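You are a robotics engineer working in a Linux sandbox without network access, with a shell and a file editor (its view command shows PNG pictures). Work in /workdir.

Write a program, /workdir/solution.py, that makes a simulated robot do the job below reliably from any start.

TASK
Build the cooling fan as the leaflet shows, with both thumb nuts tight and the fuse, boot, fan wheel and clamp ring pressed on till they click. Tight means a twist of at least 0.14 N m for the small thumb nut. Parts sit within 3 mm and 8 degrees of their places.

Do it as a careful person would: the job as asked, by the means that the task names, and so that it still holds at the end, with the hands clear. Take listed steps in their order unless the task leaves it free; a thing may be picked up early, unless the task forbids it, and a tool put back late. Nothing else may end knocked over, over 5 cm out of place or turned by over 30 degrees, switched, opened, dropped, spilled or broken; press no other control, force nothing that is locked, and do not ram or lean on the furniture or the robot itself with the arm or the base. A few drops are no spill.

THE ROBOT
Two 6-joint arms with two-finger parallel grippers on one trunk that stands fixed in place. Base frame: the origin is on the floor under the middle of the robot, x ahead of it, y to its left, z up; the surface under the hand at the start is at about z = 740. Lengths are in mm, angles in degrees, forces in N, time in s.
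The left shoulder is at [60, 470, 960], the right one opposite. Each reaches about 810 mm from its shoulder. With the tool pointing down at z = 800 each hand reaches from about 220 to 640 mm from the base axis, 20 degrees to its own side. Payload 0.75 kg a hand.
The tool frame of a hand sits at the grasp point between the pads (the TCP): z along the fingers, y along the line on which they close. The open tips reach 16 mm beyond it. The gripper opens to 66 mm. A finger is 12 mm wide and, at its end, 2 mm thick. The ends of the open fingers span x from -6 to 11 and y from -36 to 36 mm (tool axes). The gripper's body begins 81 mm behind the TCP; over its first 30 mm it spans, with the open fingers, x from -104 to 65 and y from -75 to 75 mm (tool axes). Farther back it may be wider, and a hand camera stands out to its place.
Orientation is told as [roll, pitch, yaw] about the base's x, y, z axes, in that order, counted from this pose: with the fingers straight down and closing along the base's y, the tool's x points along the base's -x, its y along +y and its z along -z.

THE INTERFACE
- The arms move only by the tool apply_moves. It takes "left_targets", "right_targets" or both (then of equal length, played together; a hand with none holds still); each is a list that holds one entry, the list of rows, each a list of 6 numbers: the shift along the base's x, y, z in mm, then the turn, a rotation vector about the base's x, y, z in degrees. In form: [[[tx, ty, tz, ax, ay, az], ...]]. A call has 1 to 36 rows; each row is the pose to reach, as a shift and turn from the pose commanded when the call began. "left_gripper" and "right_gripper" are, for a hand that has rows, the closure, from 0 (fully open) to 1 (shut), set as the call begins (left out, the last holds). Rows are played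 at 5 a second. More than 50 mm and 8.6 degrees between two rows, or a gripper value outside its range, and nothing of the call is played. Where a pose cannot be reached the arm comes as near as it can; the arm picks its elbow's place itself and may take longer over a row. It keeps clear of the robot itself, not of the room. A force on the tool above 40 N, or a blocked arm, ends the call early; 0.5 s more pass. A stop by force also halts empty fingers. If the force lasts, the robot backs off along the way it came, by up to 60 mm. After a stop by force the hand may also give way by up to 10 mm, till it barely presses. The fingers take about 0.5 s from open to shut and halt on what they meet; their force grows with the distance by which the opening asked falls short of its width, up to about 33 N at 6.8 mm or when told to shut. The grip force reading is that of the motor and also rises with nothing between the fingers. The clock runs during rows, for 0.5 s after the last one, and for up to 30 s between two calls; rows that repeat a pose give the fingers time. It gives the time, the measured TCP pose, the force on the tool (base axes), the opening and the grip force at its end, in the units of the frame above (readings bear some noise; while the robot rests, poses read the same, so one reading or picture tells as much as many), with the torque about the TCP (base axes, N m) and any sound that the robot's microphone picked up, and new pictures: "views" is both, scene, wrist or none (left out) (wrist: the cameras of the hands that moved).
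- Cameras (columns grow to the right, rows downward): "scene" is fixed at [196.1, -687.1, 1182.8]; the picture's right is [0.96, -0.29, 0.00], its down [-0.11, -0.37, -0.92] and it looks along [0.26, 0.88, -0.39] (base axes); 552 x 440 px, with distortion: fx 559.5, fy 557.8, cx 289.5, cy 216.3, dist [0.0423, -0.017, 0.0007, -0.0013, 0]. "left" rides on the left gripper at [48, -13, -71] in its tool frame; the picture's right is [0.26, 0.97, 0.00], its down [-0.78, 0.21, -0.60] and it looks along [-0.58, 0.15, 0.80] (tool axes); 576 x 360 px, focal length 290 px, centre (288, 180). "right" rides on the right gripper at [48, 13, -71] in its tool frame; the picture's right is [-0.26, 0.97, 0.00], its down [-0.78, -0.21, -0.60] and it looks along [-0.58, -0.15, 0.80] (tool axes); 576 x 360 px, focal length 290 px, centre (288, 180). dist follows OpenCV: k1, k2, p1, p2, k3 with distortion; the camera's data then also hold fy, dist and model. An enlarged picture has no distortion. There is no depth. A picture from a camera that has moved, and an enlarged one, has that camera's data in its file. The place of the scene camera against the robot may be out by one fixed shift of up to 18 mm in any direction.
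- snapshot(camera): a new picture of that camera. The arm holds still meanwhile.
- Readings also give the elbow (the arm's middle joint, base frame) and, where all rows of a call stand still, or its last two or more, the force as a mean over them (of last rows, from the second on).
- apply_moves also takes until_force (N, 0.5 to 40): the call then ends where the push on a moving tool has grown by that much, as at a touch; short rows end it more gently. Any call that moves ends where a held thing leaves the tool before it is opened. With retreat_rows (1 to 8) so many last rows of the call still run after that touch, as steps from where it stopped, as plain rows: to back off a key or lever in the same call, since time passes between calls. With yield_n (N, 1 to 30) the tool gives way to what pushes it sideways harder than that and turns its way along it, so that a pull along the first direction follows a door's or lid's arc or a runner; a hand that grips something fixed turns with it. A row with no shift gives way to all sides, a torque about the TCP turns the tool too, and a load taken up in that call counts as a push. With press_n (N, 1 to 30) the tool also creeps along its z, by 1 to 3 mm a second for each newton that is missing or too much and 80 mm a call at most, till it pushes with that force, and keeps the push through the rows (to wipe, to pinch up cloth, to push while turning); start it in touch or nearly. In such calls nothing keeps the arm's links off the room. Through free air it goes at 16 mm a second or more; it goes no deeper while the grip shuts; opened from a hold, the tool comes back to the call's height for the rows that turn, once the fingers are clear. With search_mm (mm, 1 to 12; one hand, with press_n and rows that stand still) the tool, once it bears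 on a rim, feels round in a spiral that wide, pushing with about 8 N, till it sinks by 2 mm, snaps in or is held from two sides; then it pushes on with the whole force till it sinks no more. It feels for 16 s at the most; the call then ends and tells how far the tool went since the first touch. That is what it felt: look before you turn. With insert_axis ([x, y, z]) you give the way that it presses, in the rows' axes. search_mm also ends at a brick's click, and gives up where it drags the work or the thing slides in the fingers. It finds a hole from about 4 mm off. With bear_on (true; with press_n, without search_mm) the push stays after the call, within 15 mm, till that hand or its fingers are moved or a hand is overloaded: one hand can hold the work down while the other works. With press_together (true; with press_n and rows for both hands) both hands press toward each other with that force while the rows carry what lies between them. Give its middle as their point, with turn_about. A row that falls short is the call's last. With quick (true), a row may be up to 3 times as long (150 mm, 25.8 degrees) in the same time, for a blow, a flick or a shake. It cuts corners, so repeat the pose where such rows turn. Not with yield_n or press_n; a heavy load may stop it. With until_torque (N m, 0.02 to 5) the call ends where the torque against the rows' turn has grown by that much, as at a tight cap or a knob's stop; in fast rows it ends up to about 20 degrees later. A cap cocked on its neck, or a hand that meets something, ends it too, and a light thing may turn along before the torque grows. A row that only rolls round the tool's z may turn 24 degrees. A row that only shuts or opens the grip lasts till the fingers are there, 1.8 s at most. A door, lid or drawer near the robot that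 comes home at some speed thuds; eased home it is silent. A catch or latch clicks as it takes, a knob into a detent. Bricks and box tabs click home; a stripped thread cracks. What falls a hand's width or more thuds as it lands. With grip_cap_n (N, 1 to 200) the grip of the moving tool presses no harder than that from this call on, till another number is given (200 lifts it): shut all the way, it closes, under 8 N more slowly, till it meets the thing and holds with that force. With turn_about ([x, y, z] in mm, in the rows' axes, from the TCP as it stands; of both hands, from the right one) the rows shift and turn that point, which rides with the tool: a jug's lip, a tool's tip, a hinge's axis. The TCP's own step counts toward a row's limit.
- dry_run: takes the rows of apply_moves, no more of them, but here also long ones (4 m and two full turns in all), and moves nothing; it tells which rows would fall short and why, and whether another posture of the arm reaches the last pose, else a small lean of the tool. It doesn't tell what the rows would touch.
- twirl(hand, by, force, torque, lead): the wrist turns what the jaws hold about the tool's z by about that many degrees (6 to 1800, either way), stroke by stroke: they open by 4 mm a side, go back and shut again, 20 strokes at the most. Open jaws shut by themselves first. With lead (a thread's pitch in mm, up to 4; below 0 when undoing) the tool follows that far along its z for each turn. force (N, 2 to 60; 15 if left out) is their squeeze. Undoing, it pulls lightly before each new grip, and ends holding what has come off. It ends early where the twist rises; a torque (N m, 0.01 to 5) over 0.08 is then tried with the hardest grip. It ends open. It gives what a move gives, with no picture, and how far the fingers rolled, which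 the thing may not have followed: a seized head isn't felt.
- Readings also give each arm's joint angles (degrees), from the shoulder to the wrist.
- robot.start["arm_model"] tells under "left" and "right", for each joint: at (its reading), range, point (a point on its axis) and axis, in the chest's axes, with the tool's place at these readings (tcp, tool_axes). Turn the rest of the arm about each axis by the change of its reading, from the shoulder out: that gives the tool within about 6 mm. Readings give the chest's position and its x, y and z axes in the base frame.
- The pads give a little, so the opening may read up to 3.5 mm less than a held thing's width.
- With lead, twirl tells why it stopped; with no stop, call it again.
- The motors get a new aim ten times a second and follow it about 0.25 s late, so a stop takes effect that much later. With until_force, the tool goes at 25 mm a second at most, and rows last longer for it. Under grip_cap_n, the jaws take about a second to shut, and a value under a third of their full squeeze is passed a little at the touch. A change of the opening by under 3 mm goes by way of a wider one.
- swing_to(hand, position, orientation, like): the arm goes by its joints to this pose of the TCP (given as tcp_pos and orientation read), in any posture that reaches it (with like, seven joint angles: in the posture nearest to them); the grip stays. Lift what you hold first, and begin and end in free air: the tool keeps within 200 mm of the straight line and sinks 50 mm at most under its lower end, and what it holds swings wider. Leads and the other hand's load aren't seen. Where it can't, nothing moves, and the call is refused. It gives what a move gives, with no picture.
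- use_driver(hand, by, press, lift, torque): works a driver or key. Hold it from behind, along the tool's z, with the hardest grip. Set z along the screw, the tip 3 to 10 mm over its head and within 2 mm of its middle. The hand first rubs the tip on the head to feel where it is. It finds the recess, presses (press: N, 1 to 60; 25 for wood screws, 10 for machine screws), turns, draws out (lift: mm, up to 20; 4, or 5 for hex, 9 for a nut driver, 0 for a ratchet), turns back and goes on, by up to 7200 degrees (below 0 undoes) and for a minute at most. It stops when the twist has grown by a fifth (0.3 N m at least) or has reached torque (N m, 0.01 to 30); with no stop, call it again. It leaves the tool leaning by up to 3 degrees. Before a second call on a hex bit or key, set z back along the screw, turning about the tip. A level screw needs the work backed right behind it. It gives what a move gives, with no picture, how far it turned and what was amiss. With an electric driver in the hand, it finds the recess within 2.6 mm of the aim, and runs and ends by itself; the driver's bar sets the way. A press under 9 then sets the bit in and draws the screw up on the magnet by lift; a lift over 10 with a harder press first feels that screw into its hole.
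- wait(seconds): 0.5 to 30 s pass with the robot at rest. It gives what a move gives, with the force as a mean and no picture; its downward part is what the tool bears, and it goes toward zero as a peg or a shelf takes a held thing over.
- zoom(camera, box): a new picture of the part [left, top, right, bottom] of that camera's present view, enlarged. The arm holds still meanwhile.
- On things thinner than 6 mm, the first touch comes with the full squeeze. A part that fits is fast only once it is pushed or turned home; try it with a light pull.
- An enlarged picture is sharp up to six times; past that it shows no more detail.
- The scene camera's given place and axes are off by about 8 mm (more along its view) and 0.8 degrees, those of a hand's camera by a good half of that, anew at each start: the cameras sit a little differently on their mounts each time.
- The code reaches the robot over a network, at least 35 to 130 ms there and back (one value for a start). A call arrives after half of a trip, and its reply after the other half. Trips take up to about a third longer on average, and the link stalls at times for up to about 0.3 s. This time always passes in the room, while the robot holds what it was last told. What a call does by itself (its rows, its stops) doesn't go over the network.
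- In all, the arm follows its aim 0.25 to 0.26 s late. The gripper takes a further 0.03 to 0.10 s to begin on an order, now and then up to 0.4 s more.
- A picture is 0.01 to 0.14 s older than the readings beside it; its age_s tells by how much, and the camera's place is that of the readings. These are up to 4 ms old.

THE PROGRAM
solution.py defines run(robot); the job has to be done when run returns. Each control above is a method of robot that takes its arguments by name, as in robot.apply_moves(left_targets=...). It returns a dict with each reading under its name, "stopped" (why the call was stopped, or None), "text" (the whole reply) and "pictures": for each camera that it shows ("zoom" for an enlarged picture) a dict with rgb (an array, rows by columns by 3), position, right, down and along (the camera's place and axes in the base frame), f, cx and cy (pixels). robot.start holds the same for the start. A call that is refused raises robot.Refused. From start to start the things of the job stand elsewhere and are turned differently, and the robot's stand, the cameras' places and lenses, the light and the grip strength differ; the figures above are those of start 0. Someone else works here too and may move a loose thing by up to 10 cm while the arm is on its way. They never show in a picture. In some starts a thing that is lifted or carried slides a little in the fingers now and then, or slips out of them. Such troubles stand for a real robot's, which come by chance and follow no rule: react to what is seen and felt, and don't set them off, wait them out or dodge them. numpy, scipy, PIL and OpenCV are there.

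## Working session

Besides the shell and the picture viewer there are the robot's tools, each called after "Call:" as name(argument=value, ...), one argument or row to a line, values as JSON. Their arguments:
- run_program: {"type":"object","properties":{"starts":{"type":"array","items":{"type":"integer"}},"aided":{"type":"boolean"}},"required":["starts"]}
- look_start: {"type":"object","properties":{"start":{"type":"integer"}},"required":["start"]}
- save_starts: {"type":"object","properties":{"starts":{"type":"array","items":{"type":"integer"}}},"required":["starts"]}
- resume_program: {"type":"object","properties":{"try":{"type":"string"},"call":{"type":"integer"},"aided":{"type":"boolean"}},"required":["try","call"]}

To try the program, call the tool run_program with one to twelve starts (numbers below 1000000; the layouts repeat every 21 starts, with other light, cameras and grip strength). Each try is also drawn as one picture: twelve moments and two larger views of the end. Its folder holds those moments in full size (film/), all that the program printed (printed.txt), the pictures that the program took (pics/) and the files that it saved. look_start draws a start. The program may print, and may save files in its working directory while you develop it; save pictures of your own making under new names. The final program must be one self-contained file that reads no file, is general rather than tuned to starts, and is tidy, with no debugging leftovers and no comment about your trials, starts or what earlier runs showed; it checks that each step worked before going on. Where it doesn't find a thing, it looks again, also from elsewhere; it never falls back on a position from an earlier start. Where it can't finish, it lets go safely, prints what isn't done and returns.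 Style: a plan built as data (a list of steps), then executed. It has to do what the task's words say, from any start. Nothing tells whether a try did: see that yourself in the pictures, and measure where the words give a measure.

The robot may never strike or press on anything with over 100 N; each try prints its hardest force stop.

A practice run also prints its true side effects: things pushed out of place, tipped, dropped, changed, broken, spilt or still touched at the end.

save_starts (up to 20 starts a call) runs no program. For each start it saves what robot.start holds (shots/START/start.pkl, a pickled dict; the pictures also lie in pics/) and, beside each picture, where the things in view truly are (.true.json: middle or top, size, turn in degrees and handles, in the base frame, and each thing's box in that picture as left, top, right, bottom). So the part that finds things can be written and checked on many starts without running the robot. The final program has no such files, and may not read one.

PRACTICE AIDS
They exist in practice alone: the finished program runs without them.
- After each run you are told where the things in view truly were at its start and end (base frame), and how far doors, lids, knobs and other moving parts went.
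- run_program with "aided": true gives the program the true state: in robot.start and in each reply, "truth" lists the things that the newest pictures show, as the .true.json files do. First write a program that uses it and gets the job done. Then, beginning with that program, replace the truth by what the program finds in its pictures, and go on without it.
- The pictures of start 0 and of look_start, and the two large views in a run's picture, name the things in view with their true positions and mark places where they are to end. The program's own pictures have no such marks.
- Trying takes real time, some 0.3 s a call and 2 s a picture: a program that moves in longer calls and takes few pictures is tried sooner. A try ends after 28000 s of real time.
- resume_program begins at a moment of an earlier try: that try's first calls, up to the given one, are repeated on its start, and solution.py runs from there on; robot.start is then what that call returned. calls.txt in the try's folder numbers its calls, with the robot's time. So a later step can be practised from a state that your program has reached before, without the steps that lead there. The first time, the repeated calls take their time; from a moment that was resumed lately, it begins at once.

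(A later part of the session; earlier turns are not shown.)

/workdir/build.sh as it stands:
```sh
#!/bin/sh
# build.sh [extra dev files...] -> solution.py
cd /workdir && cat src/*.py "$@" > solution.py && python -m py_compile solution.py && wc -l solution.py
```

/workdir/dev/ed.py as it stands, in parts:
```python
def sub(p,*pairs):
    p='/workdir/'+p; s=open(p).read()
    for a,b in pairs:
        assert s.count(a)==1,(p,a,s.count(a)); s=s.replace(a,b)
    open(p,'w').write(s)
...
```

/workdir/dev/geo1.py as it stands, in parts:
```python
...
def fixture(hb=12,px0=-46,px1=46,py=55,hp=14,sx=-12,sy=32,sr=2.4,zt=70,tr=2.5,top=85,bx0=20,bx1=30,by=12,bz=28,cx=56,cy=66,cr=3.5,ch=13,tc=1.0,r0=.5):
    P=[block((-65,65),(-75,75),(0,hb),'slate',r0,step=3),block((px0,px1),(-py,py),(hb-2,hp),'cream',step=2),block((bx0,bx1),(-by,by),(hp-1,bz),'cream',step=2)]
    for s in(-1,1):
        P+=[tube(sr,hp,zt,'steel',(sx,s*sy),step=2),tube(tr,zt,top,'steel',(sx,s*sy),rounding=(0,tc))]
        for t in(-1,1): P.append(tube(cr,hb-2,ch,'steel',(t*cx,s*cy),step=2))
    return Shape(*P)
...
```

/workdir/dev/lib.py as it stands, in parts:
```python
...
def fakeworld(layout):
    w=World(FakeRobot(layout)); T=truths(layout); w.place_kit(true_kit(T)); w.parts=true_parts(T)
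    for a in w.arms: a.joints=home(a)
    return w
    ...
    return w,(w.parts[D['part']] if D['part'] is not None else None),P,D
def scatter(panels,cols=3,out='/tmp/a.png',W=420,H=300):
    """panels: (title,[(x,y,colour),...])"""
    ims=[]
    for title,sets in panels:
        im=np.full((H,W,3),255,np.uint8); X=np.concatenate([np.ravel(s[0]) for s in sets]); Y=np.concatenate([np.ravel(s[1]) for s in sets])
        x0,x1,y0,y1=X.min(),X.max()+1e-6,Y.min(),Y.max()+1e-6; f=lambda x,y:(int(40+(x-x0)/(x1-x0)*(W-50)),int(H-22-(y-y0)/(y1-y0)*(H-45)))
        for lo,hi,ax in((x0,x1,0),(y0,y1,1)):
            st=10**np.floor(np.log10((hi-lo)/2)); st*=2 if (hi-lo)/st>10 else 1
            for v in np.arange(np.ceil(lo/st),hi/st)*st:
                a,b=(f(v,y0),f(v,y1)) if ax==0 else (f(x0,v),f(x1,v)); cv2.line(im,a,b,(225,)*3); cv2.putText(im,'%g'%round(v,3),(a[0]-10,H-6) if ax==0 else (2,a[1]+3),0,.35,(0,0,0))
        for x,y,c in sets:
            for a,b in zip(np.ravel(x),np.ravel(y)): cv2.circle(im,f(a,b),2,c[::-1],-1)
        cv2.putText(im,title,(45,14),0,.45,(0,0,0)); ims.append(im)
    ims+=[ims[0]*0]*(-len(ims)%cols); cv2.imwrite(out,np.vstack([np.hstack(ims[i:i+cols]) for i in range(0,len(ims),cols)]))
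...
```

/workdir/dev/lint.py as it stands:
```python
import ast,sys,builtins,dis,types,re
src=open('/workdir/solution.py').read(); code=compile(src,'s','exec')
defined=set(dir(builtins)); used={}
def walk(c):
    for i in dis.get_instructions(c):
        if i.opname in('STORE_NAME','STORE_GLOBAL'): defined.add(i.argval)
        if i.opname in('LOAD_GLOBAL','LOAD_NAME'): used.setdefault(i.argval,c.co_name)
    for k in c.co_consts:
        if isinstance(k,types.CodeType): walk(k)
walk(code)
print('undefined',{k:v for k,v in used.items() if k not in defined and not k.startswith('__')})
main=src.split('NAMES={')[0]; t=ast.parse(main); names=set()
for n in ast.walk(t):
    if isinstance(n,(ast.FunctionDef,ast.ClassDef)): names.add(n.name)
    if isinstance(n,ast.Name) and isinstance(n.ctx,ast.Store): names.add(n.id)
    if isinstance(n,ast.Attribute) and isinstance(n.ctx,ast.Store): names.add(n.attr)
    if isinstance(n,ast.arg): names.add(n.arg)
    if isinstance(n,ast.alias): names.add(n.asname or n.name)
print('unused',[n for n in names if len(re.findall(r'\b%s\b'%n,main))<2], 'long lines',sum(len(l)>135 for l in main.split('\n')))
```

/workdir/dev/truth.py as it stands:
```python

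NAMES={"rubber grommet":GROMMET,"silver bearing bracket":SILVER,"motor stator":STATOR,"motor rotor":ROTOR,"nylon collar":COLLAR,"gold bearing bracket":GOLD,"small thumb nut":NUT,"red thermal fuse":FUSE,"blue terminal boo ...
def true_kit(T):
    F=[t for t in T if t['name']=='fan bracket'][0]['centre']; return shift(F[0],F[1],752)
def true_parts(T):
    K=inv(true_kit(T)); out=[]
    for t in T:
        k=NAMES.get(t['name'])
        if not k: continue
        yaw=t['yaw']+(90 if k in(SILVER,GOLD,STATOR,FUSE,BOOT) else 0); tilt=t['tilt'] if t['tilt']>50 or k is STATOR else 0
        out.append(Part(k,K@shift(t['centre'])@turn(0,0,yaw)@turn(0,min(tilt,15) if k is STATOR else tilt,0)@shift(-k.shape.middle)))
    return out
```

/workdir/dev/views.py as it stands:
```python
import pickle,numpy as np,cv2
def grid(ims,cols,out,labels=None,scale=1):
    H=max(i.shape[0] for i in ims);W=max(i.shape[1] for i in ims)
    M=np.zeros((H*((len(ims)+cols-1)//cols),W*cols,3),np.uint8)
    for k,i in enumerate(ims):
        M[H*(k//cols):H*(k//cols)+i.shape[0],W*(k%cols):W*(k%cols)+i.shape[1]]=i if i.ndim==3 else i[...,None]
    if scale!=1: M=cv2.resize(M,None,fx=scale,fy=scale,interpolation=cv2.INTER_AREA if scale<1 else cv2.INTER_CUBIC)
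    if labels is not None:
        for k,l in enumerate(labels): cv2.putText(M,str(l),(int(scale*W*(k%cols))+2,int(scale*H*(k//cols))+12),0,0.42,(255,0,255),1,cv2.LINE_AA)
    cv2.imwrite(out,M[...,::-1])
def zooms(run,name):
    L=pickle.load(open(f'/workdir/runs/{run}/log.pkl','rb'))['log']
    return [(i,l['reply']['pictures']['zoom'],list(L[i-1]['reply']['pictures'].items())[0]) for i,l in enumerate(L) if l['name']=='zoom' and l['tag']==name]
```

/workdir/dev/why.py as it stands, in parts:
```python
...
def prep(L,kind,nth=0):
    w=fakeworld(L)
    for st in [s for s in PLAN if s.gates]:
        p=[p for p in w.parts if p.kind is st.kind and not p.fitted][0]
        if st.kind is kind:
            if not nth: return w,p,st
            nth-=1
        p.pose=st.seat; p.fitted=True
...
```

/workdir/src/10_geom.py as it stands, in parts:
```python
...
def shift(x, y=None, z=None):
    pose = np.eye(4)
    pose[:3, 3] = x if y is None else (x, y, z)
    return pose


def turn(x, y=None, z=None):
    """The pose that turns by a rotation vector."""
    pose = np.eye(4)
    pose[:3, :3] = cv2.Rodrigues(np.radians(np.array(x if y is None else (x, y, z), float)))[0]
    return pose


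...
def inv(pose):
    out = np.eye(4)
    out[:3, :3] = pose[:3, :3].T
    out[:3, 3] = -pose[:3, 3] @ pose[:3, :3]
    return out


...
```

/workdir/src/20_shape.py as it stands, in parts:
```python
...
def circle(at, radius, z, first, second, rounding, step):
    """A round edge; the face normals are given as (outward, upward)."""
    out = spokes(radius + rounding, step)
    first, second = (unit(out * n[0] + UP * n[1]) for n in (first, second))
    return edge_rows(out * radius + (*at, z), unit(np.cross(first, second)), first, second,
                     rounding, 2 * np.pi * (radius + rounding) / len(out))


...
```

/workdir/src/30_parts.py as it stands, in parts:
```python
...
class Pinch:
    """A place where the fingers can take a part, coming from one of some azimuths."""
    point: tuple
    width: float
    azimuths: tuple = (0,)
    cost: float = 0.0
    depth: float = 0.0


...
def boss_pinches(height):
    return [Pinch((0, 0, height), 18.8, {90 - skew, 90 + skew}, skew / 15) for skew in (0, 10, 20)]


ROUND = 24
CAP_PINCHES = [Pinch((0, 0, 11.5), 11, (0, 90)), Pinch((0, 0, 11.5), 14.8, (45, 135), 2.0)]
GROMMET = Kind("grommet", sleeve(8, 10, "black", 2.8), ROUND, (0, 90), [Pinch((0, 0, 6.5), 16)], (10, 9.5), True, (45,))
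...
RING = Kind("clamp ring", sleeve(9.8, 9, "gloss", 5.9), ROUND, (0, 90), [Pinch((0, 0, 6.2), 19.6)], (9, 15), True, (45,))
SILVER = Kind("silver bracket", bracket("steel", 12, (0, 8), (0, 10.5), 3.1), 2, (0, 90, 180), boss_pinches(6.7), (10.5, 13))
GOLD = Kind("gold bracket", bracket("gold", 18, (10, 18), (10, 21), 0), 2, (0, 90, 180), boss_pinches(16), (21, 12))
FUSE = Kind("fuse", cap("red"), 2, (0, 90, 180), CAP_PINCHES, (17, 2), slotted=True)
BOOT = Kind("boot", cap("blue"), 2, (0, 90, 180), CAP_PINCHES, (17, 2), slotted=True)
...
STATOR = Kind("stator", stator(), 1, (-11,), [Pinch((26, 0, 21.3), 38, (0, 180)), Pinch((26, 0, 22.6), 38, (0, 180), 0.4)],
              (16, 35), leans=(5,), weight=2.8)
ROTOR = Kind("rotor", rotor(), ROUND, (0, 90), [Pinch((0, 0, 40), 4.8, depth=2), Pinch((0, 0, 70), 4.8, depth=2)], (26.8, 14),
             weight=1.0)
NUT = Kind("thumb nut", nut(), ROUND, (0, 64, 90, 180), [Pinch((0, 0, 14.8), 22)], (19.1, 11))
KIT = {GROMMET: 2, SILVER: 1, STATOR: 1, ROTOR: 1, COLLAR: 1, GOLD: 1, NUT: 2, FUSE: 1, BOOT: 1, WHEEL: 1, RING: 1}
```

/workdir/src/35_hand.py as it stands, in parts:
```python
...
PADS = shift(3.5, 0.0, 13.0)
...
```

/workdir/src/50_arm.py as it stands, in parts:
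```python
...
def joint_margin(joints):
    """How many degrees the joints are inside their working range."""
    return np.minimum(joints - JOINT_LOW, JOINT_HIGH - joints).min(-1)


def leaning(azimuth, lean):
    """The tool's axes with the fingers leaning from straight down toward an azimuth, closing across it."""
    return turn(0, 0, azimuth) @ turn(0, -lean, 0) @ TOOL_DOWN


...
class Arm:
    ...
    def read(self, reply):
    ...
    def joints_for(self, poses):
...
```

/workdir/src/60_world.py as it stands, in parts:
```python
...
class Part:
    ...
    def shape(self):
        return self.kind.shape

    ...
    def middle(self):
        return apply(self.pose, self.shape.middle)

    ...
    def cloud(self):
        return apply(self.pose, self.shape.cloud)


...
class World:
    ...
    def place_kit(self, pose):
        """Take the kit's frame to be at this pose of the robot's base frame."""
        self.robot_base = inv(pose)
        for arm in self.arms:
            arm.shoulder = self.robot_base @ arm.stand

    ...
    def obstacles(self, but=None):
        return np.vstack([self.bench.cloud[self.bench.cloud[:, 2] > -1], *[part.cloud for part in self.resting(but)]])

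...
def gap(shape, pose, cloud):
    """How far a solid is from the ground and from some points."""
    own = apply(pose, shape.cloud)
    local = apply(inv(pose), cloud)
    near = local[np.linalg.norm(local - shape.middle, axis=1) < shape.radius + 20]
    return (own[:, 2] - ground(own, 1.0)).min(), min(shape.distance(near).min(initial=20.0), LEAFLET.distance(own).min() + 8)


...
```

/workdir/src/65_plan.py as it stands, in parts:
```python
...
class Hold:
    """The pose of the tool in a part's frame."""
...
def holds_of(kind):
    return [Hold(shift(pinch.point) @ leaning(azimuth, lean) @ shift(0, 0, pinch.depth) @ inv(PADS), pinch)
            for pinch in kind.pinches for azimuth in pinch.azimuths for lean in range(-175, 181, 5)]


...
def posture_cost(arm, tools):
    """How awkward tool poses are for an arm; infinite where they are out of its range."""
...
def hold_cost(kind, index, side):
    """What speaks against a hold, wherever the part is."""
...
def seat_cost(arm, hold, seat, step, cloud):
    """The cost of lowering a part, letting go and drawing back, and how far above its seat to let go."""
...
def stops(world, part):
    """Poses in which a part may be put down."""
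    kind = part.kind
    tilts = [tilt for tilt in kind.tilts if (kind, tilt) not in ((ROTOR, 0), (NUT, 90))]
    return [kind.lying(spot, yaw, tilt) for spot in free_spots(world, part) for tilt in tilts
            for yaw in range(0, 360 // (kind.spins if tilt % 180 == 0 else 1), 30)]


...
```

```bash
cd /workdir; cat src/50_arm.py; grep -n "^def \|^class " src/10_geom.py src/20_shape.py src/40_vision.py src/70_find.py; sed -n '/^def leaning/,/^$/p' src/10_geom.py
```

```text
# ---------------------------------------------------------------------------
# An arm: its sag and friction, the error of its readings, its camera
# ---------------------------------------------------------------------------

JOINT_LOW = np.array([-110, -45, 27, -165, 8, -172])
JOINT_HIGH = np.array([110, 70, 160, 165, 120, 172])
# By how many degrees the joints trail their orders. The sag and a part of the friction grow with the arm's outreach.
FRICTION = np.array([0.14, 0.1, 0.2, 0.2, 0.22, 0.18])
SAG = np.array([0, 1.3, 0.5, 0, 0, 0])
FRICTION_PER_SAG = np.array([0, 0.64, 0.42, 0, 0, 0])
STIFFNESS = np.array([1.15, 3.1, 4.0, 1.2, 1.6, 0.13])
SIDEWAYS = np.array([1, 1, 0.3, 0.25, 0.25, 0.25])

# The error of the readings: joint offsets, shoulder shift, flex, tool offset, and a rest that holds only nearby.
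OFFSETS, STAND, FLEX, TOOL, NEARBY = slice(0, 6), slice(6, 9), 9, slice(10, 16), slice(16, 22)
ERROR_SPREAD = np.r_[1, 0.8, 1.5, 2.5, 2.5, 2.5, 16, 16, 6, 0.8, [0.5] * 3, [0.3] * 3, [0.7] * 3, [0.2] * 3]


class Trouble(Exception):
    """Something didn't go as planned; weight tells how much of the patience for a step that uses up."""

    def __init__(self, message, weight=1.0):
        super().__init__(message)
        self.weight = weight


class Stopped(Trouble):
    """The robot cut a move short."""


def joint_margin(joints):
    """How many degrees the joints are inside their working range."""
    return np.minimum(joints - JOINT_LOW, JOINT_HIGH - joints).min(-1)


def leaning(azimuth, lean):
    """The tool's axes with the fingers leaning from straight down toward an azimuth, closing across it."""
    return turn(0, 0, azimuth) @ turn(0, -lean, 0) @ TOOL_DOWN


def outreach(joints):
    """How far the wrist is out, as a share of the usual working distance."""
    upper, lower = np.radians(joints[..., 1] + ELBOW_OFFSET), np.radians(joints[..., 1] + joints[..., 2])
    return (UPPER_ARM * np.sin(upper) + FOREARM * np.sin(lower)) / 520


def carried(offset):
    """Turns the nudge of a pose into that of a pose which rides with it, so far off."""
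    matrix = np.eye(6)
    matrix[:3, 3:] = np.radians(np.cross(np.eye(3), offset)).T
    return matrix


def line_to(start, goal, stride):
    """Poses along the straight way, about stride mm apart and closer toward the end."""
    step = difference(goal, start)
    count = int(np.ceil(max(norm(step[:3]), 5 * norm(step[3:]), 0.1) / stride * 1.5))
    return [nudged(start, step * (1 - (1 - k / count) ** 1.5)) for k in range(1, count + 1)]


class Arm:
    def __init__(self, robot, name):
        side = 1 if name == "left" else -1
        self.robot, self.name, self.side = robot, name, side
        self.stand = shift(60, 470 * side, 960)
        self.shoulder = self.stand
        self.mount = placed(turn(0, 0, -90 - 14.8 * side) @ turn(36.63, 0, 0) @ turn(0, 0, 180), (48, -13 * side, -71))
        self.error, self.doubt = np.zeros(22), np.diag(ERROR_SPREAD ** 2.0)
        self.way, self.clicks = 0.0, 0
        self.other = self.part = self.held = self.pinch = None
        self.lens = Picture(robot.start["pictures"][name], self.mount)
        self.read(robot.start)
        self.ordered = self.joints - SAG / 2
        self.order_is_known = False

    def read(self, reply):
        pose = shift(reply[f"{self.name}_tcp_pos"])
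        pose[:3, :3] = Rotation.from_euler("xyz", reply[f"{self.name}_orientation"], degrees=True).as_matrix()
        self.joints = inverse(inv(self.stand) @ pose @ TOOL_DOWN)
        self.width = float(reply[f"{self.name}_gripper_width"])
        self.force = np.array(reply[f"{self.name}_wrist_force"], float)
        self.torque = np.array(reply[f"{self.name}_torque"], float)
        self.reply = reply

    def call(self, control, **arguments):
        try:
            reply = getattr(self.robot, control)(**arguments)
        except self.robot.Refused as refusal:
            raise Trouble(f"the robot refused a move: {refusal}") from refusal
        self.clicks += any(sound in reply["text"] for sound in ("snap", "click"))
        self.read(reply)
        self.other.read(reply)

    # Where the hand truly is

    def pose_at(self, joints, error=None):
        error = self.error if error is None else error
        true = joints + error[OFFSETS] + np.eye(6)[1] * error[FLEX] * outreach(joints)
        return nudged(shift(error[STAND]) @ self.shoulder @ forward(true) @ nudged(np.eye(4), error[TOOL]), error[NEARBY])

    def joints_for(self, poses):
        poses, nearby = np.array(poses), self.error[NEARBY]
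        poses[..., :3, 3] -= nearby[:3]
        poses[..., :3, :3] = turn(-nearby[3:])[:3, :3] @ poses[..., :3, :3]
        true = inverse(inv(shift(self.error[STAND]) @ self.shoulder) @ poses @ inv(nudged(np.eye(4), self.error[TOOL])))
        joints = true - self.error[OFFSETS]
        joints[..., 1] -= self.error[FLEX] * outreach(joints)
        return joints

    @property
    def pose(self):
        return self.pose_at(self.joints)

    def shape(self, width=None):
        return hand_shape(round(self.width if width is None else width, 1), self.side)

    def balls(self, joints=None):
        """Balls (x, y, z, radius) that enclose the hand, the forearm and the load."""
        joints = self.joints if joints is None else joints
        pose = self.pose_at(joints)
        upper = self.shoulder @ turn(0, 0, joints[0]) @ turn(0, joints[1] + ELBOW_OFFSET, 0)
        forearm = np.linspace(apply(pose, -HAND_LENGTH * UP), apply(upper, UPPER_ARM * UP), 6)[1:]
        balls = [np.c_[apply(pose, HAND_BALLS[:, :3]), HAND_BALLS[:, 3]], np.c_[forearm, [52] * 5]]
        if self.part:
            balls.append([*apply(pose @ self.held, self.part.shape.middle), self.part.shape.radius])
        return np.vstack(balls)

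    def error_rates(self):
        here = self.pose
        return np.array([difference(self.pose_at(self.joints, self.error + step), here)
                         for step in 0.01 * np.eye(len(self.error))]).T / 0.01

    def pose_doubt(self):
        rates = self.error_rates()
        return rates @ self.doubt @ rates.T

    def learn(self, seen, noise):
        """Take in that the hand was seen at a pose, with that covariance."""
        before = self.error
        for _ in range(2):
            rates = self.error_rates()
            gain = self.doubt @ rates.T @ np.linalg.inv(rates @ self.doubt @ rates.T + noise)
            self.error = before + gain @ (difference(seen, self.pose) + rates @ (self.error - before))
        self.doubt = self.doubt - gain @ rates @ self.doubt
        self.doubt = (self.doubt + self.doubt.T) / 2

    def forget(self, travel):
        self.way += travel
        keep = np.ones(len(self.error))
        keep[NEARBY] = np.exp(-travel / 150)
        self.error = self.error * keep
        self.doubt = self.doubt * np.outer(keep, keep) + np.diag((1 - keep ** 2 + 3e-7 * travel) * ERROR_SPREAD ** 2)

    # Seeing

    def screens(self, camera):
        return [(fingers(round(self.width, 1)), camera @ inv(self.mount)), (self.other.shape(), self.other.pose)]

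    def picture(self, raw):
        return Picture(raw, self.pose @ self.mount, self.screens(self.pose @ self.mount))

    def snapshot(self):
        self.way = 0.0
        return self.picture(self.robot.snapshot(camera=self.name)["pictures"][self.name])

    def view_from(self, pose, width):
        """What the camera would take in from a pose of the hand."""
        view = copy.copy(self.lens)
        view.camera, view.screens = pose @ self.mount, [(fingers(round(width, 1)), pose)]
        return view

    def zoom(self, points, margin):
        """An enlarged picture of some points, with a margin in mm."""
        view = self.view_from(self.pose, self.width)
        pixels = np.clip(view.project(points), 0, view.size)
        wanted = np.ptp(pixels, axis=0) + 2 * margin * view.scale(np.mean(points, 0))
        size = view.size * np.clip(np.ceil(72 * max(wanted / view.size)), 12, 60) / 72
        corner = np.clip((pixels.min(0) + pixels.max(0) - size) / 2, 0, view.size - size).round()
        box = np.r_[corner, corner + size].round().astype(int).tolist()
        return self.picture(self.robot.zoom(camera=self.name, box=box)["pictures"]["zoom"])

    def mosaic(self, wide):
        """A wide picture in three times the detail, put together from enlarged ones that are brought to its exposure."""
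        step, tiles = wide.size // 3, []
        for top, left in itertools.product(range(0, wide.size[1], step[1]), range(0, wide.size[0], step[0])):
            right, bottom = (step + (left, top)).tolist()
            tile = self.robot.zoom(camera=self.name, box=[left, top, right, bottom])["pictures"]["zoom"]["rgb"]
            small, coarse = cv2.resize(tile, step, interpolation=cv2.INTER_AREA), wide.rgb[top:bottom, left:right]
            unclipped = small.max(2) < 245
            gain = (coarse[unclipped].sum(0) + 1.0) / (small[unclipped].sum(0) + 1.0)
            tiles.append(np.where(tile < 245, np.minimum(tile * gain, 255), cv2.resize(coarse, wide.size)))
        cx, cy = 3 * (wide.centre + 0.5)
        rgb = np.vstack([np.hstack(tiles[first:first + 3]) for first in (0, 3, 6)])
        return Picture({"rgb": rgb, "f": 3 * wide.focal, "cx": cx, "cy": cy}, wide.camera, wide.screens)

    def find_mount(self, raws):
        """See from the open fingers in some pictures how the camera sits on the hand."""
        shape, steps = fingers(round(self.width, 1)), []
        for picture in (Picture(raw, self.mount) for raw in raws):
            starts = slide(shape, [shift(self.mount[:3, 2] * depth) for depth in range(-18, 19, 3)], picture, 10, 0.8)
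            fit = best_fit(refine(shape, pose, [picture], sureness(4, 0.3), 1.5, anchor=np.eye(4)) for _, pose in starts[:2])
            steps.append((*difference(fit.pose, np.eye(4)), fit.score ** 12))
        steps = np.array(steps)
        self.mount = inv(nudged(np.eye(4), np.average(steps[:, :6], 0, steps[:, 6] + 1e-30))) @ self.mount

    # Moving

    def send(self, orders, width=None, **options):
        """Order a row of joint angles, and an opening."""
        if width is not None:
            options[f"{self.name}_gripper"] = float(np.clip(1 - width / FULL_WIDTH, 0, 1))
        rows, last = [], self.ordered
        for order in np.clip(orders, JOINT_LOW - 5, JOINT_HIGH + 3):
            step = difference(forward(order), forward(last))
            count = int(max(norm(step[:3]) / 46, norm(step[3:]) / 8.2) / (3 if options.get("quick") else 1)) + 1
            rows += list(np.linspace(last, order, count + 1)[1:])
            last = order
        for first in range(0, len(rows), 36):
            origin, before, batch = forward(self.ordered), forward(self.joints), rows[first:first + 36]
            options[f"{self.name}_targets"] = [[difference(forward(row), origin).tolist() for row in batch]]
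            self.call("apply_moves", **options)
            self.ordered = batch[-1]
            self.forget(norm(difference(forward(self.joints), before) * (1, 1, 1, 3, 3, 3)) + 1)
            if self.reply["stopped"] or "out of reach" in self.reply["text"]:
                self.ordered, self.order_is_known = self.joints - SAG / 4, False
                raise Stopped(f"the {self.name} arm was stopped: {self.reply['stopped'] or 'out of reach'}")

    def strain(self, point, force, joints=None):
        """By how much the orders must lead for a frame on the tool to push with a force."""
        rates = joint_rates(self.joints if joints is None else joints, point)[:3]
        return np.degrees(force) / 1000 @ self.shoulder[:3, :3] @ rates / STIFFNESS

    def drag(self, joints):
        """How far the joints sag in a posture, and how much farther friction lets them trail either way."""
        sag = SAG * outreach(joints)
        if self.part and self.part.kind.weight:
            sag = sag + self.strain(self.held, -self.part.kind.weight * UP, joints)
        return sag, FRICTION + FRICTION_PER_SAG * abs(sag)

    def follow(self, path, width=None, touching=False, strain=0.0, **options):
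        """Lead the joints along a path, with each order ahead of its joint by the friction.

        Orders count from the ones before, so a miss in free air is taken as a sign of where they have got to.
        """
        last, orders = self.joints, []
        slack = self.ordered + self.drag(last)[0] - last
        for joints in np.array(path) + strain:
            sag, friction = self.drag(joints)
            slack, way = np.clip(slack, -1.3 * friction, 1.3 * friction), np.sign(joints - last)
            slack += way * np.maximum(friction - way * slack, 0) * np.clip(abs(joints - last) / 0.08, 0, 0.95)
            orders.append(joints - sag + slack)
            last = joints
        self.send(orders, width, **options)
        if not touching:
            self.ordered = self.ordered + 0.35 * np.clip(self.joints - last - slack + np.clip(slack, -friction, friction), -0.8, 0.8)

    def glide(self, goal, stride=12.0, width=None, touching=False):
        self.follow(self.joints_for(line_to(self.pose, goal, stride)), width, touching)

    def edge_toward(self, goal, point, weights, touching=False, push=0.0):
        """One fine step of a frame that rides with the tool. Joints move only where that is worth their friction."""
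        miss = difference(goal, self.pose @ point) * weights
        rates = np.kron(np.eye(2), self.shoulder[:3, :3]) @ joint_rates(self.joints, point) * np.c_[weights]
        sag, friction = self.drag(self.joints)
        slack, steps = np.clip(self.ordered + sag - self.joints, -friction, friction), []
        for moving in itertools.product((0, 1), repeat=6):
            used = rates * moving
            step = np.linalg.solve(used.T @ used + 0.02 * np.eye(6), used.T @ miss)
            scatter = (0.02 + 0.1 * abs(np.sign(step) * friction - slack)) * np.linalg.norm(used, axis=0)
            steps.append((norm(miss - used @ step) ** 2 + norm(scatter) ** 2, step))
        self.follow([self.joints + min(steps[1:], key=lambda entry: entry[0])[1]], None, touching, self.strain(point, -push * UP))

    def settle(self, goal, point, within, tries=4, weights=SIDEWAYS):
        """Bring a frame that rides with the tool to the goal. Gives the weighted miss."""
        for attempt in range(tries + 1):
            miss = norm(difference(goal, self.pose @ point) * weights)
            if miss < within or attempt == tries:
                return miss
            self.edge_toward(goal, point, weights)

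    def grip(self, width, **options):
        """Set the opening and leave the orders as they are."""
        self.send([self.ordered], width, **options)

    def swing_to(self, joints):
        """Go through free air to joint angles, by a move that also fixes what is ordered."""
        pose = self.stand @ forward(joints)
        orientation = Rotation.from_matrix((pose @ TOOL_DOWN)[:3, :3]).as_euler("xyz", degrees=True)
        self.call("swing_to", hand=self.name, position=pose[:3, 3].tolist(), orientation=orientation.tolist(),
                  like=self.reply[f"{self.name}_joint angles"])
        self.ordered, self.order_is_known = joints, True
        self.forget(100)
src/10_geom.py:20:def unit(v):
src/10_geom.py:25:def norm(v):
src/10_geom.py:29:def wrap(angle, period=360.0):
src/10_geom.py:33:def heading(v):
src/10_geom.py:37:def angle_between(a, b):
src/10_geom.py:41:def shift(x, y=None, z=None):
src/10_geom.py:47:def turn(x, y=None, z=None):
src/10_geom.py:54:def rotvec(pose):
src/10_geom.py:58:def inv(pose):
src/10_geom.py:65:def apply(pose, points):
src/10_geom.py:69:def placed(pose, position):
src/10_geom.py:75:def nudged(pose, step):
src/10_geom.py:80:def difference(goal, pose):
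src/10_geom.py:85:def swing(a, b):
src/10_geom.py:91:def upright(pose, z):
src/10_geom.py:95:def tilt_of(pose):
src/20_shape.py:6:class Piece:
src/20_shape.py:25:def edge_rows(points, tangents, first, second, rounding, length):
src/20_shape.py:32:def spread(a, b, step):
src/20_shape.py:39:def line(a, b, first=(0, 0, 0), second=(0, 0, 0), rounding=0.0, step=1.0):
src/20_shape.py:48:def spokes(radius, step):
src/20_shape.py:54:def circle(at, radius, z, first, second, rounding, step):
src/20_shape.py:62:def tube(radius, low, high, colour, at=(0, 0), bore=0.0, mouth=(0, 0), rounding=(0, 0), step=1.0):
src/20_shape.py:79:def block(xs, ys, zs, colour, rounding=0.0, step=1.0):
src/20_shape.py:97:def hull(corners, slack=0.15):
src/20_shape.py:104:class Shape:
src/40_vision.py:8:class Picture:
src/40_vision.py:73:class Trace:
src/40_vision.py:84:def trace(shape, pose, picture, screens=(), stride=1, screened=True):
src/40_vision.py:96:def edges_near(picture, drawn, reach, keep=4):
src/40_vision.py:118:def pixel_rates(picture, pose, drawn):
src/40_vision.py:128:def sureness(mm, degrees, axes=None):
src/40_vision.py:138:class Fit:
src/40_vision.py:147:def best_fit(fits):
src/40_vision.py:151:def loosened(information, mm, degrees):
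src/40_vision.py:155:def fused(first, second):
src/40_vision.py:161:def refine(shape, pose, pictures, prior, slop=2.0, screens=(), anchor=None, stride=1, size_doubt=1e-4):
src/40_vision.py:202:def slide(shape, poses, picture, reach, grain, screens=(), stride=1, screened=True):
src/70_find.py:6:def aimed(arm, focus, azimuth, slope, distance):
src/70_find.py:14:def facing(arm, focus, swerve, slope, distance):
src/70_find.py:19:def scene_picture(world, raw):
src/70_find.py:25:def spot_kit(world, picture):
src/70_find.py:32:def find_kit(world):
src/70_find.py:49:def calibrate(world, arm):
src/70_find.py:75:def bench_cells(world, step, height=7.0):
src/70_find.py:83:def outlooks(world, wanted, count, distance):
src/70_find.py:102:def overlook(world, wanted, count, distance):
src/70_find.py:111:def clutter_at(picture, points):
src/70_find.py:121:def tints_at(picture, points, around):
src/70_find.py:127:def likeness(tints, colour, on_top=True):
src/70_find.py:134:def likely_spots(world, shape, pictures):
src/70_find.py:159:def colour_match(shape, pose, picture, screens):
src/70_find.py:175:def views_of(point, radius, pictures, screens):
src/70_find.py:182:def verified(shape, pose, floor, first, pictures, screens):
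src/70_find.py:200:def rocked(shape, pose, picture, screens):
src/70_find.py:214:def can_lie(world, part, but):
src/70_find.py:222:def fit_near(world, kind, spot, pictures, but=None):
src/70_find.py:244:def missing(world):
src/70_find.py:248:def find_parts(world, pictures):
src/70_find.py:265:def refit(world, part, pictures, reach, prior):
src/70_find.py:276:def fit_over(world, part, pictures, seat, height):
src/70_find.py:282:def forget_moved(world, pictures):
src/70_find.py:291:def search(world, step):
```

```bash
cd /workdir; ./build.sh dev/truth.py dev/harness.py; python dev/lint.py; cd dev; export OMP_NUM_THREADS=1; cat > /tmp/c1.py <<'EOF'
from lib import *
from why import prep
for L,kind in ((1,FUSE),(1,BOOT),(2,FUSE),(2,BOOT),(18,FUSE),(18,BOOT)):
    w,p,st=prep(L,kind); cloud=w.obstacles(p); cloud=cloud[cloud[:,2]>55]
    print(L,kind.name)
    for a in w.arms:
        for az in range(-135,136,45):
            wd=11 if az%90==0 else 14.8
            row=[]
            for lean in range(0,76,5):
                T=st.seat@shift(0,0,11.5)@leaning(az,lean)@inv(PADS)
                j=a.joints_for(T); m=min(joint_margin(j),joint_margin(a.joints_for(shift(0,0,22)@T)))
                if m>-12:
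                    g=min(gap(a.shape(wd),shift(0,0,z)@T,cloud)[1] for z in (0,4,8,12))
                    row.append('%d:m%d g%.1f'%(lean,m,g))
            if row: print('  ',a.name[0],az,*row[:4],sep=' | ')
EOF
python /tmp/c1.py 2>&1 || PYTHONPATH=$PYTHONPATH:/workdir/dev python /tmp/c1.py
```

```text
2635 solution.py
undefined {}
unused [] long lines 3
Traceback (most recent call last):
  File "/tmp/c1.py", line 1, in <module>
    from lib import *
ModuleNotFoundError: No module named 'lib'
1 fuse
   | l | -45 | 40:m5 g-2.9 | 45:m10 g-5.4 | 50:m11 g-8.1 | 55:m2 g-8.1
   | l | 0 | 65:m-7 g-8.4 | 70:m-6 g-8.3 | 75:m-7 g-8.4
   | r | 0 | 35:m-9 g-2.5 | 40:m6 g-5.2 | 45:m9 g-6.9 | 50:m10 g-7.5
   | r | 45 | 30:m10 g-4.6 | 35:m14 g-5.9 | 40:m17 g-8.0 | 45:m12 g-8.2
   | r | 90 | 45:m-11 g-0.6 | 50:m1 g-2.4 | 55:m2 g-2.7 | 60:m2 g-2.7
1 boot
   | l | -45 | 45:m4 g-8.2 | 50:m8 g-8.2 | 55:m6 g-8.3 | 60:m-3 g-8.3
   | r | 0 | 30:m-1 g-1.5 | 35:m9 g-2.5 | 40:m12 g-5.0 | 45:m13 g-6.9
   | r | 45 | 25:m6 g3.7 | 30:m15 g3.5 | 35:m18 g0.2 | 40:m19 g-2.8
   | r | 90 | 40:m-3 g4.4 | 45:m4 g4.3 | 50:m5 g4.3 | 55:m6 g4.4
2 fuse
   | l | -45 | 50:m-7 g-8.1 | 55:m2 g-8.1 | 60:m4 g-8.1 | 65:m-2 g-8.1
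   | r | 0 | 55:m-1 g-8.2 | 60:m0 g-8.2 | 65:m1 g-8.4 | 70:m0 g-8.3
   | r | 45 | 40:m3 g-8.0 | 45:m9 g-8.2 | 50:m12 g-8.3 | 55:m5 g-8.3
2 boot
   | l | -45 | 60:m-1 g-8.3 | 65:m0 g-8.3 | 70:m-4 g-8.1 | 75:m0 g-7.8
   | r | 0 | 45:m-2 g-6.9 | 50:m4 g-7.7 | 55:m5 g-8.0 | 60:m6 g-8.4
   | r | 45 | 35:m0 g0.2 | 40:m10 g-2.8 | 45:m13 g-5.6 | 50:m11 g-7.7
18 fuse
   | l | -90 | 55:m-8 g4.4 | 60:m-4 g4.5 | 65:m-4 g4.7 | 70:m-6 g4.8
   | l | -45 | 25:m3 g3.6 | 30:m13 g3.5 | 35:m17 g0.2 | 40:m19 g-2.9
   | l | 0 | 30:m6 g-1.2 | 35:m12 g-2.5 | 40:m15 g-5.2 | 45:m16 g-6.9
18 boot
   | l | -45 | 30:m9 g-4.4 | 35:m14 g-5.8 | 40:m17 g-8.0 | 45:m16 g-8.2
   | l | 0 | 35:m7 g-2.5 | 40:m11 g-5.0 | 45:m13 g-6.9 | 50:m14 g-7.7
```

```bash
cd /workdir/dev; export OMP_NUM_THREADS=1; sed -n '/^def fakeworld/,/^def /p' lib.py | head -40; python - <<'EOF'
from lib import *
img=[]
for L in (0,1,2,3,5,7,9,14,16,18,19,20):
    w=fakeworld(L); im=np.full((460,760,3),255,np.uint8)
    def px(p): return np.c_[380-p[:,1],170-p[:,0]].astype(int)
    for q in px(w.bench.cloud): cv2.circle(im,tuple(map(int,q)),1,(190,190,190),-1)
    for q in px(w.fixture.cloud): cv2.circle(im,tuple(map(int,q)),1,(120,120,120),-1)
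    for p in w.parts:
        for q in px(p.cloud[::3]): cv2.circle(im,tuple(map(int,q)),1,(200,60,0),-1)
        cv2.putText(im,p.kind.name[:4],tuple(map(int,px(p.middle[None])[0]+(10,0))),0,0.7,(0,0,200),2)
    cv2.putText(im,'L%d %s'%(L,inv(w.robot_base)[:2,3].round()),(5,25),0,0.8,(0,0,0),2)
    img.append(cv2.resize(im,None,fx=.65,fy=.65,interpolation=cv2.INTER_AREA))
cv2.imwrite('/tmp/a.png',np.vstack([np.hstack(img[i:i+3]) for i in range(0,12,3)]))
EOF
```

```text
def fakeworld(layout):
    w=World(FakeRobot(layout)); T=truths(layout); w.place_kit(true_kit(T)); w.parts=true_parts(T)
    for a in w.arms: a.joints=home(a)
    return w
def unslim(d): return Picture(dict(rgb=d['rgb'],f=d['focal'],cx=d['centre'][0]+.5,cy=d['centre'][1]+.5),d['camera'])
```

View /tmp/a.png

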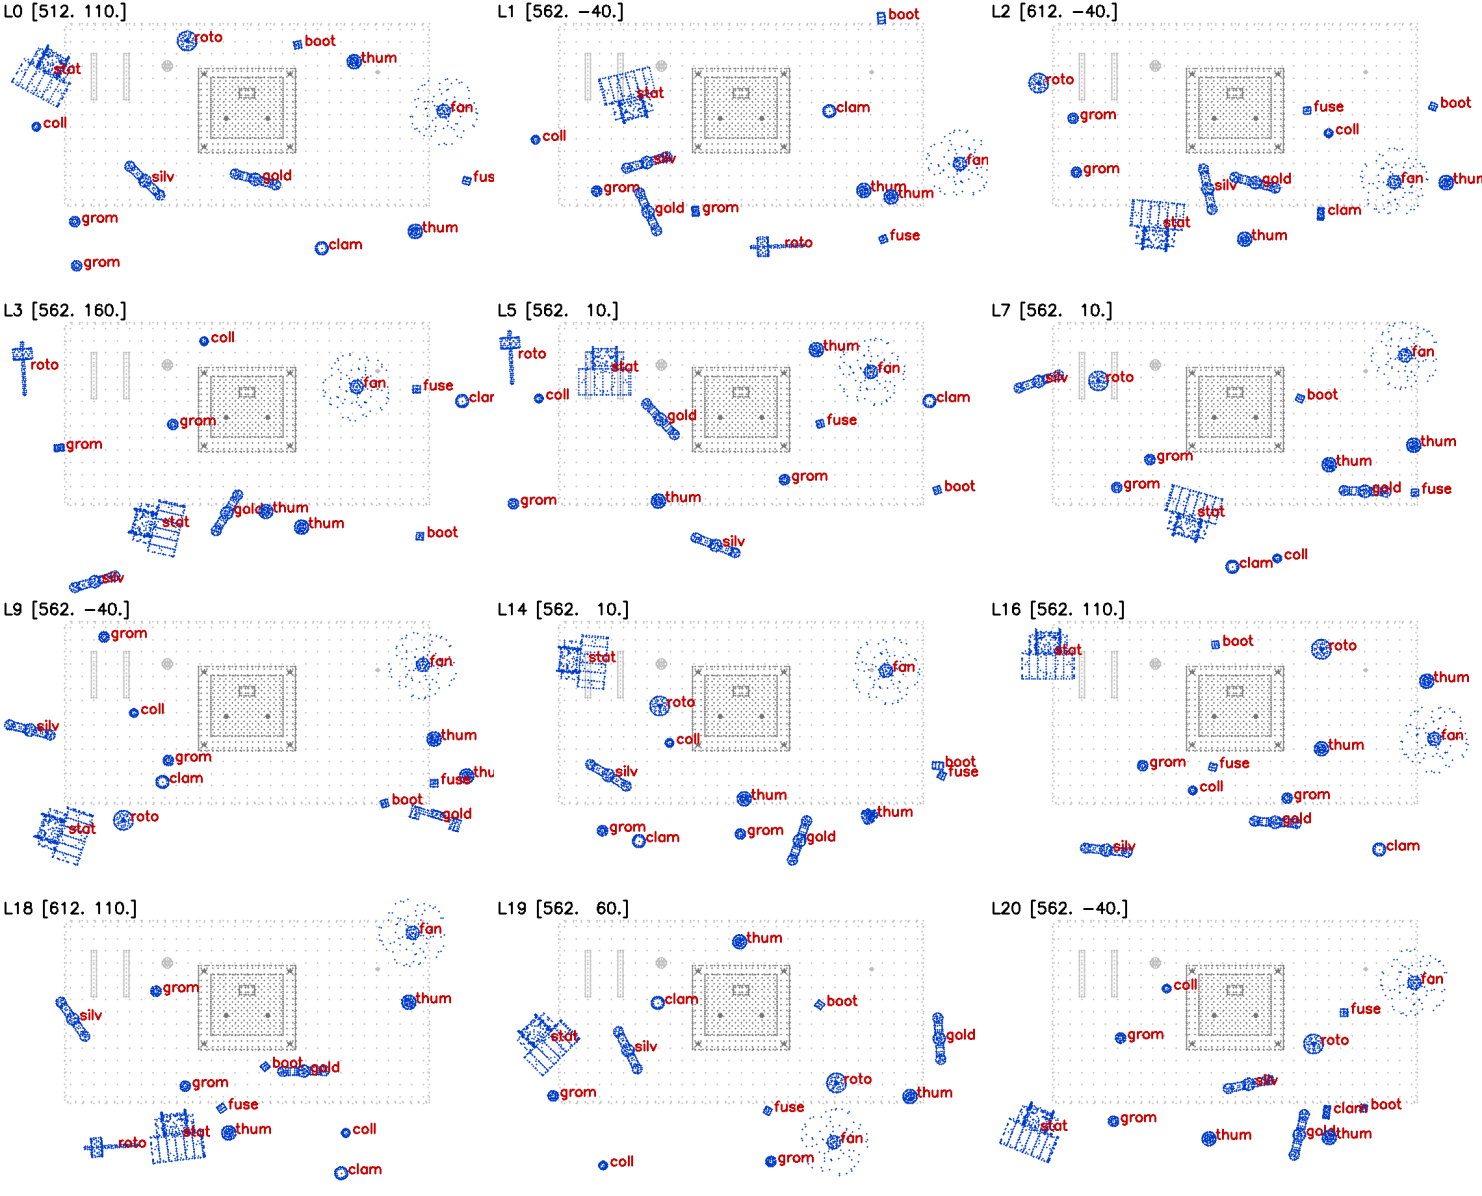

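```bash
cd /workdir
python - <<'EOF'
exec(open('/workdir/dev/ed.py').read())
sub('src/30_parts.py',
('''    """A place where the fingers can take a part, coming from one of some azimuths."""''',
 '''    """A place where the fingers can take a part, coming from one of some azimuths.

    The pads may be set off from that place along the tool's axes. A roll of 90 makes them close along the part's axis.
    """'''),
('''    depth: float = 0.0
''','''    offset: tuple = (0, 0, 0)
    roll: float = 0.0
'''),
('''CAP_PINCHES = [Pinch((0, 0, 11.5), 11, (0, 90)), Pinch((0, 0, 11.5), 14.8, (45, 135), 2.0)]''',
'''CAP_PINCHES = [Pinch((0, 0, 11.5), 11, (0, 90)), Pinch((0, 0, 14), 11, (0, 90), 1.5, (-2.5, 0, 0)),
               Pinch((0, 0, 11.5), 14.8, (45, 135), 2.0), Pinch((0, 0, 14), 14.8, (45, 135), 3.5, (-2.5, 0, 0)),
               *[Pinch((0, 0, height), 11, (0, 90), 3.0, (-1.5, 0, -2.5)) for height in (5, 12)],
               Pinch((0, 0, 8.5), 17, (0, 180), 4.0, (0, 0, -1), 90)]'''),
('''Pinch((0, 0, 40), 4.8, depth=2), Pinch((0, 0, 70), 4.8, depth=2)], (26.8, 14),
             weight=1.0)''','''Pinch((0, 0, height), 4.8, offset=(0, 0, 2)) for height in (40, 70)], (26.8, 14),
             weight=1.0)'''),
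('''2, (0, 90, 180), boss_pinches(16), (21, 12))''','''2, (0, 90, 180),
            [*boss_pinches(16), Pinch((0, 0, 22.8), 18.8, (0,), 6.0, (-1.5, 0, 0))], (21, 12))'''),
('''[Pinch((0, 0, 14.8), 22)], (19.1, 11))''','''[Pinch((0, 0, 14.8), 22), Pinch((0, 0, 12.5), 22, cost=1.5)], (19.1, 11))'''))
sub('src/65_plan.py',
('''    return [Hold(shift(pinch.point) @ leaning(azimuth, lean) @ shift(0, 0, pinch.depth) @ inv(PADS), pinch)''',
 '''    return [Hold(shift(pinch.point) @ turn(pinch.roll, 0, 0) @ leaning(azimuth, lean) @ shift(pinch.offset) @ inv(PADS), pinch)'''),
('''    tilts = [tilt for tilt in kind.tilts if (kind, tilt) not in ((ROTOR, 0), (NUT, 90))]
''','''    tilts = [tilt for tilt in kind.tilts if (kind, tilt) != (ROTOR, 0)]
'''))
EOF
./build.sh dev/truth.py dev/harness.py; sed -n '/^def missing/,$p' src/70_find.py; cd dev; export OMP_NUM_THREADS=1; python - <<'EOF'
from lib import *
from why import prep
for kind in (FUSE,BOOT,STATOR):
    w,p,st=prep(8,kind); cloud=w.obstacles(p); cloud=cloud[(cloud[:,2]>30)&(np.hypot(cloud[:,0],cloud[:,1])<70)]
    free={}
    for a in w.arms:
        f=[]
        for i,h in enumerate(holds_of(kind)):
            for tw in kind.twins:
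                T=st.seat@tw@h.pose
                if T[2,2]<-.25 and abs(T[2,1])<.25 and T[0,2]>-.1 and np.isfinite(hold_cost(kind,i,a.side)):
                    e=seat_cost(a,h,st.seat@tw,st,cloud)[0]+hold_cost(kind,i,a.side)
                    if np.isfinite(e): f.append((e,T))
        free[a]=np.array([e for e,_ in f]),np.array([T for _,T in f])
    print(kind.name,'y:',list(range(-80,181,20)))
    for x in range(510,631,15):
        row=[]
        for y in range(-80,181,20):
            w.place_kit(shift(x,y,752))
            c=[(np.min(e+np.maximum(posture_cost(a,T),posture_cost(a,shift(0,0,st.gates[0]+15)@T))),a.name[0]) for a,(e,T) in free.items()]
            row.append('%3.0f%s'%min(c))
        print(x,*row)
EOF
```

```text
2643 solution.py
def missing(world):
    return [kind for kind, count in KIT.items() for _ in range(count - sum(part.kind is kind for part in world.parts))]


def find_parts(world, pictures):
    """Look for the missing parts in some pictures: the striking ones first, and those that look alike together."""
    for alike in ((WHEEL,), (STATOR,), (GOLD,), (NUT,), (FUSE,), (BOOT,), (GROMMET, RING), (SILVER,), (ROTOR,), (COLLAR,)):
        if set(alike).isdisjoint(missing(world)):
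            continue
        candidates, spots = [], itertools.islice(likely_spots(world, alike[0].shape, pictures), 14)
        for spot in [*spots, None]:
            if spot is not None:
                fit, kind = max(((fit_near(world, kind, spot, pictures), kind) for kind in alike), key=lambda entry: entry[0].score)
                candidates.append((fit.score, Part(kind, fit.pose)))
            for score, part in sorted(candidates, key=lambda candidate: -candidate[0]):
                if score > (SEEN if spot is None else CLEARLY_SEEN) and part.kind in missing(world) and can_lie(world, part, None):
                    world.parts.append(part)
            if set(alike).isdisjoint(missing(world)):
                break


def refit(world, part, pictures, reach, prior):
    """Fit a part to pictures, starting from what is known of it; the first picture is searched that far."""
    screens = world.screens(part)

    def fitted(pose, slop):
        return refine(part.shape, pose, pictures, prior.information, slop, screens, prior.pose, size_doubt=0.015)

    slid = slide(part.shape, [prior.pose], pictures[0], reach, 0.7, screens)
    return best_fit([fitted(prior.pose, 1.0), *[fitted(pose, slop) for _, pose in slid for slop in (1.0, 2.5)]])


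def fit_over(world, part, pictures, seat, height):
    """Fit a part that is on its seat or hangs up to some height over it."""
    return best_fit(refit(world, part, pictures, 3, Fit(shift(0, 0, z) @ seat, information=sureness((0.8, 0.8, 4), 2.5)))
                    for z in np.arange(0, height + 4, 4))


def forget_moved(world, pictures):
    """Drop the loose parts that some pictures show not to be where they were."""
    for part in [part for part in world.resting() if not part.fitted]:
        views = views_of(part.middle, part.shape.radius, pictures, world.screens(part))[:3]
        fits = [refit(world, part, [view], 5, Fit(part.pose, information=sureness(3, 3))) for view in views if view.scale(part.middle) > 1.7]
        if any(fit.share > 0.8 for fit in fits) and best_fit(fits).score < SEEN:
            world.lose(part)


def search(world, step):
    """Look for the part of a step: around where it was last seen, then all over the bench and from nearer by."""
    kind, seat = step.kind, world.base @ step.seat
    cells, in_open = bench_cells(world, 30)
    cells, wanting = cells[in_open], missing(world).count(kind)
    rounds = [(cells[(abs(cells[:, 1]) < 390) & (cells[:, 0] > -300)], 8, 360), (cells, 12, 280)]
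    if kind in world.last_seen:
        rounds.insert(0, (cells[np.argsort(np.linalg.norm((cells - world.last_seen[kind])[:, :2], axis=1))[:50]], 3, 290))
    for wanted, count, distance in rounds:
        pictures = overlook(world, wanted, count, distance)
        forget_moved(world, pictures)
        views = views_of(apply(seat, kind.shape.middle), kind.shape.radius, pictures, world.screens())[:3]
        if kind in world.last_seen and views:
            fit = fit_over(world, Part(kind, seat), views, seat, step.gates[0])
            if fit.score > SEEN + 0.05:
                world.parts.append(Part(kind, fit.pose))
        find_parts(world, pictures)
        if missing(world).count(kind) < wanting:
            return
    raise Trouble(f"the {kind.name} is nowhere to be seen", 4)
fuse y: [-80, -60, -40, -20, 0, 20, 40, 60, 80, 100, 120, 140, 160, 180]
510   1r   1r   1r   3r   2l   1l   1l   0l   0l   0l   0l   0l   0l   0l
525   1r   2r   3r   4l   3l   2l   1l   1l   0l   0l   0l   0l   0l   0l
540   1r   3r   5r   5l   3l   2l   2l   1l   1l   0l   0l   0l   0l   0l
555   3r   6r   8l   6l   5l   3l   2l   2l   1l   1l   0l   0l   0l   0l
570   6r  11r infl   8l   6l   5l   3l   2l   2l   1l   1l   0l   0l   0l
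585  11r infl infl infl   8l   6l   5l   3l   3l   2l   1l   1l   0l   0l
600 infl infl infl infl infl   8l   6l   5l   3l   3l   2l   1l   1l   0l
615 infl infl infl infl infl infl   8l   7l   5l   4l   3l   2l   1l   1l
630 infl infl infl infl infl infl infl   8l   7l   5l   4l   3l   3l   1l
boot y: [-80, -60, -40, -20, 0, 20, 40, 60, 80, 100, 120, 140, 160, 180]
510   0r   0r   1r   1r   2r   3l   1l   1l   1l   0l   0l   0l   0l   0l
525   0r   1r   1r   2r   3r   4r   3l   2l   1l   0l   0l   0l   0l   0l
540   1r   1r   2r   2r   3r   5r   5l   3l   1l   1l   0l   0l   0l   0l
555   1r   2r   2r   3r   5r   7r   8r   6l   3l   1l   1l   0l   0l   0l
570   2r   2r   3r   5r   6r   8r infl  10l   6l   3l   1l   1l   0l   0l
585   2r   3r   5r   6r   8r infl infl infl  11l   6l   3l   1l   1l   0l
600   3r   5r   6r   8r infl infl infl infl infl  11l   5l   3l   1l   1l
615   5r   7r   8r infl infl infl infl infl infl infl  11l   5l   3l   1l
630   7r   8r infl infl infl infl infl infl infl infl infl  13l   6l   3l
stator y: [-80, -60, -40, -20, 0, 20, 40, 60, 80, 100, 120, 140, 160, 180]
510   0r   1r   2r   4r   5l   4l   2l   1l   0l   0l   0l   0l   0l   0l
525   0r   2r   3r   5r   7l   5l   3l   2l   0l   0l   0l   0l   0l   0l
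540   1r   3r   4r   6r   8l   6l   4l   3l   1l   0l   0l   0l   0l   0l
555   2r   3r   5r   7r  10l   7l   5l   3l   2l   1l   0l   0l   0l   0l
570   3r   5r   6r   8r  12l   8l   6l   5l   3l   2l   1l   0l   0l   0l
585   4r   6r   8r  10r infl  10l   8l   6l   4l   3l   2l   1l   0l   0l
600   6r   7r   9r  13r infl  13l   9l   7l   6l   4l   3l   2l   1l   0l
615   7r   9r  12r infl infl infl  12l   9l   7l   5l   4l   3l   2l   2l
630   8r  11r infl infl infl infl infl  11l   8l   7l   5l   4l   3l   2l
```

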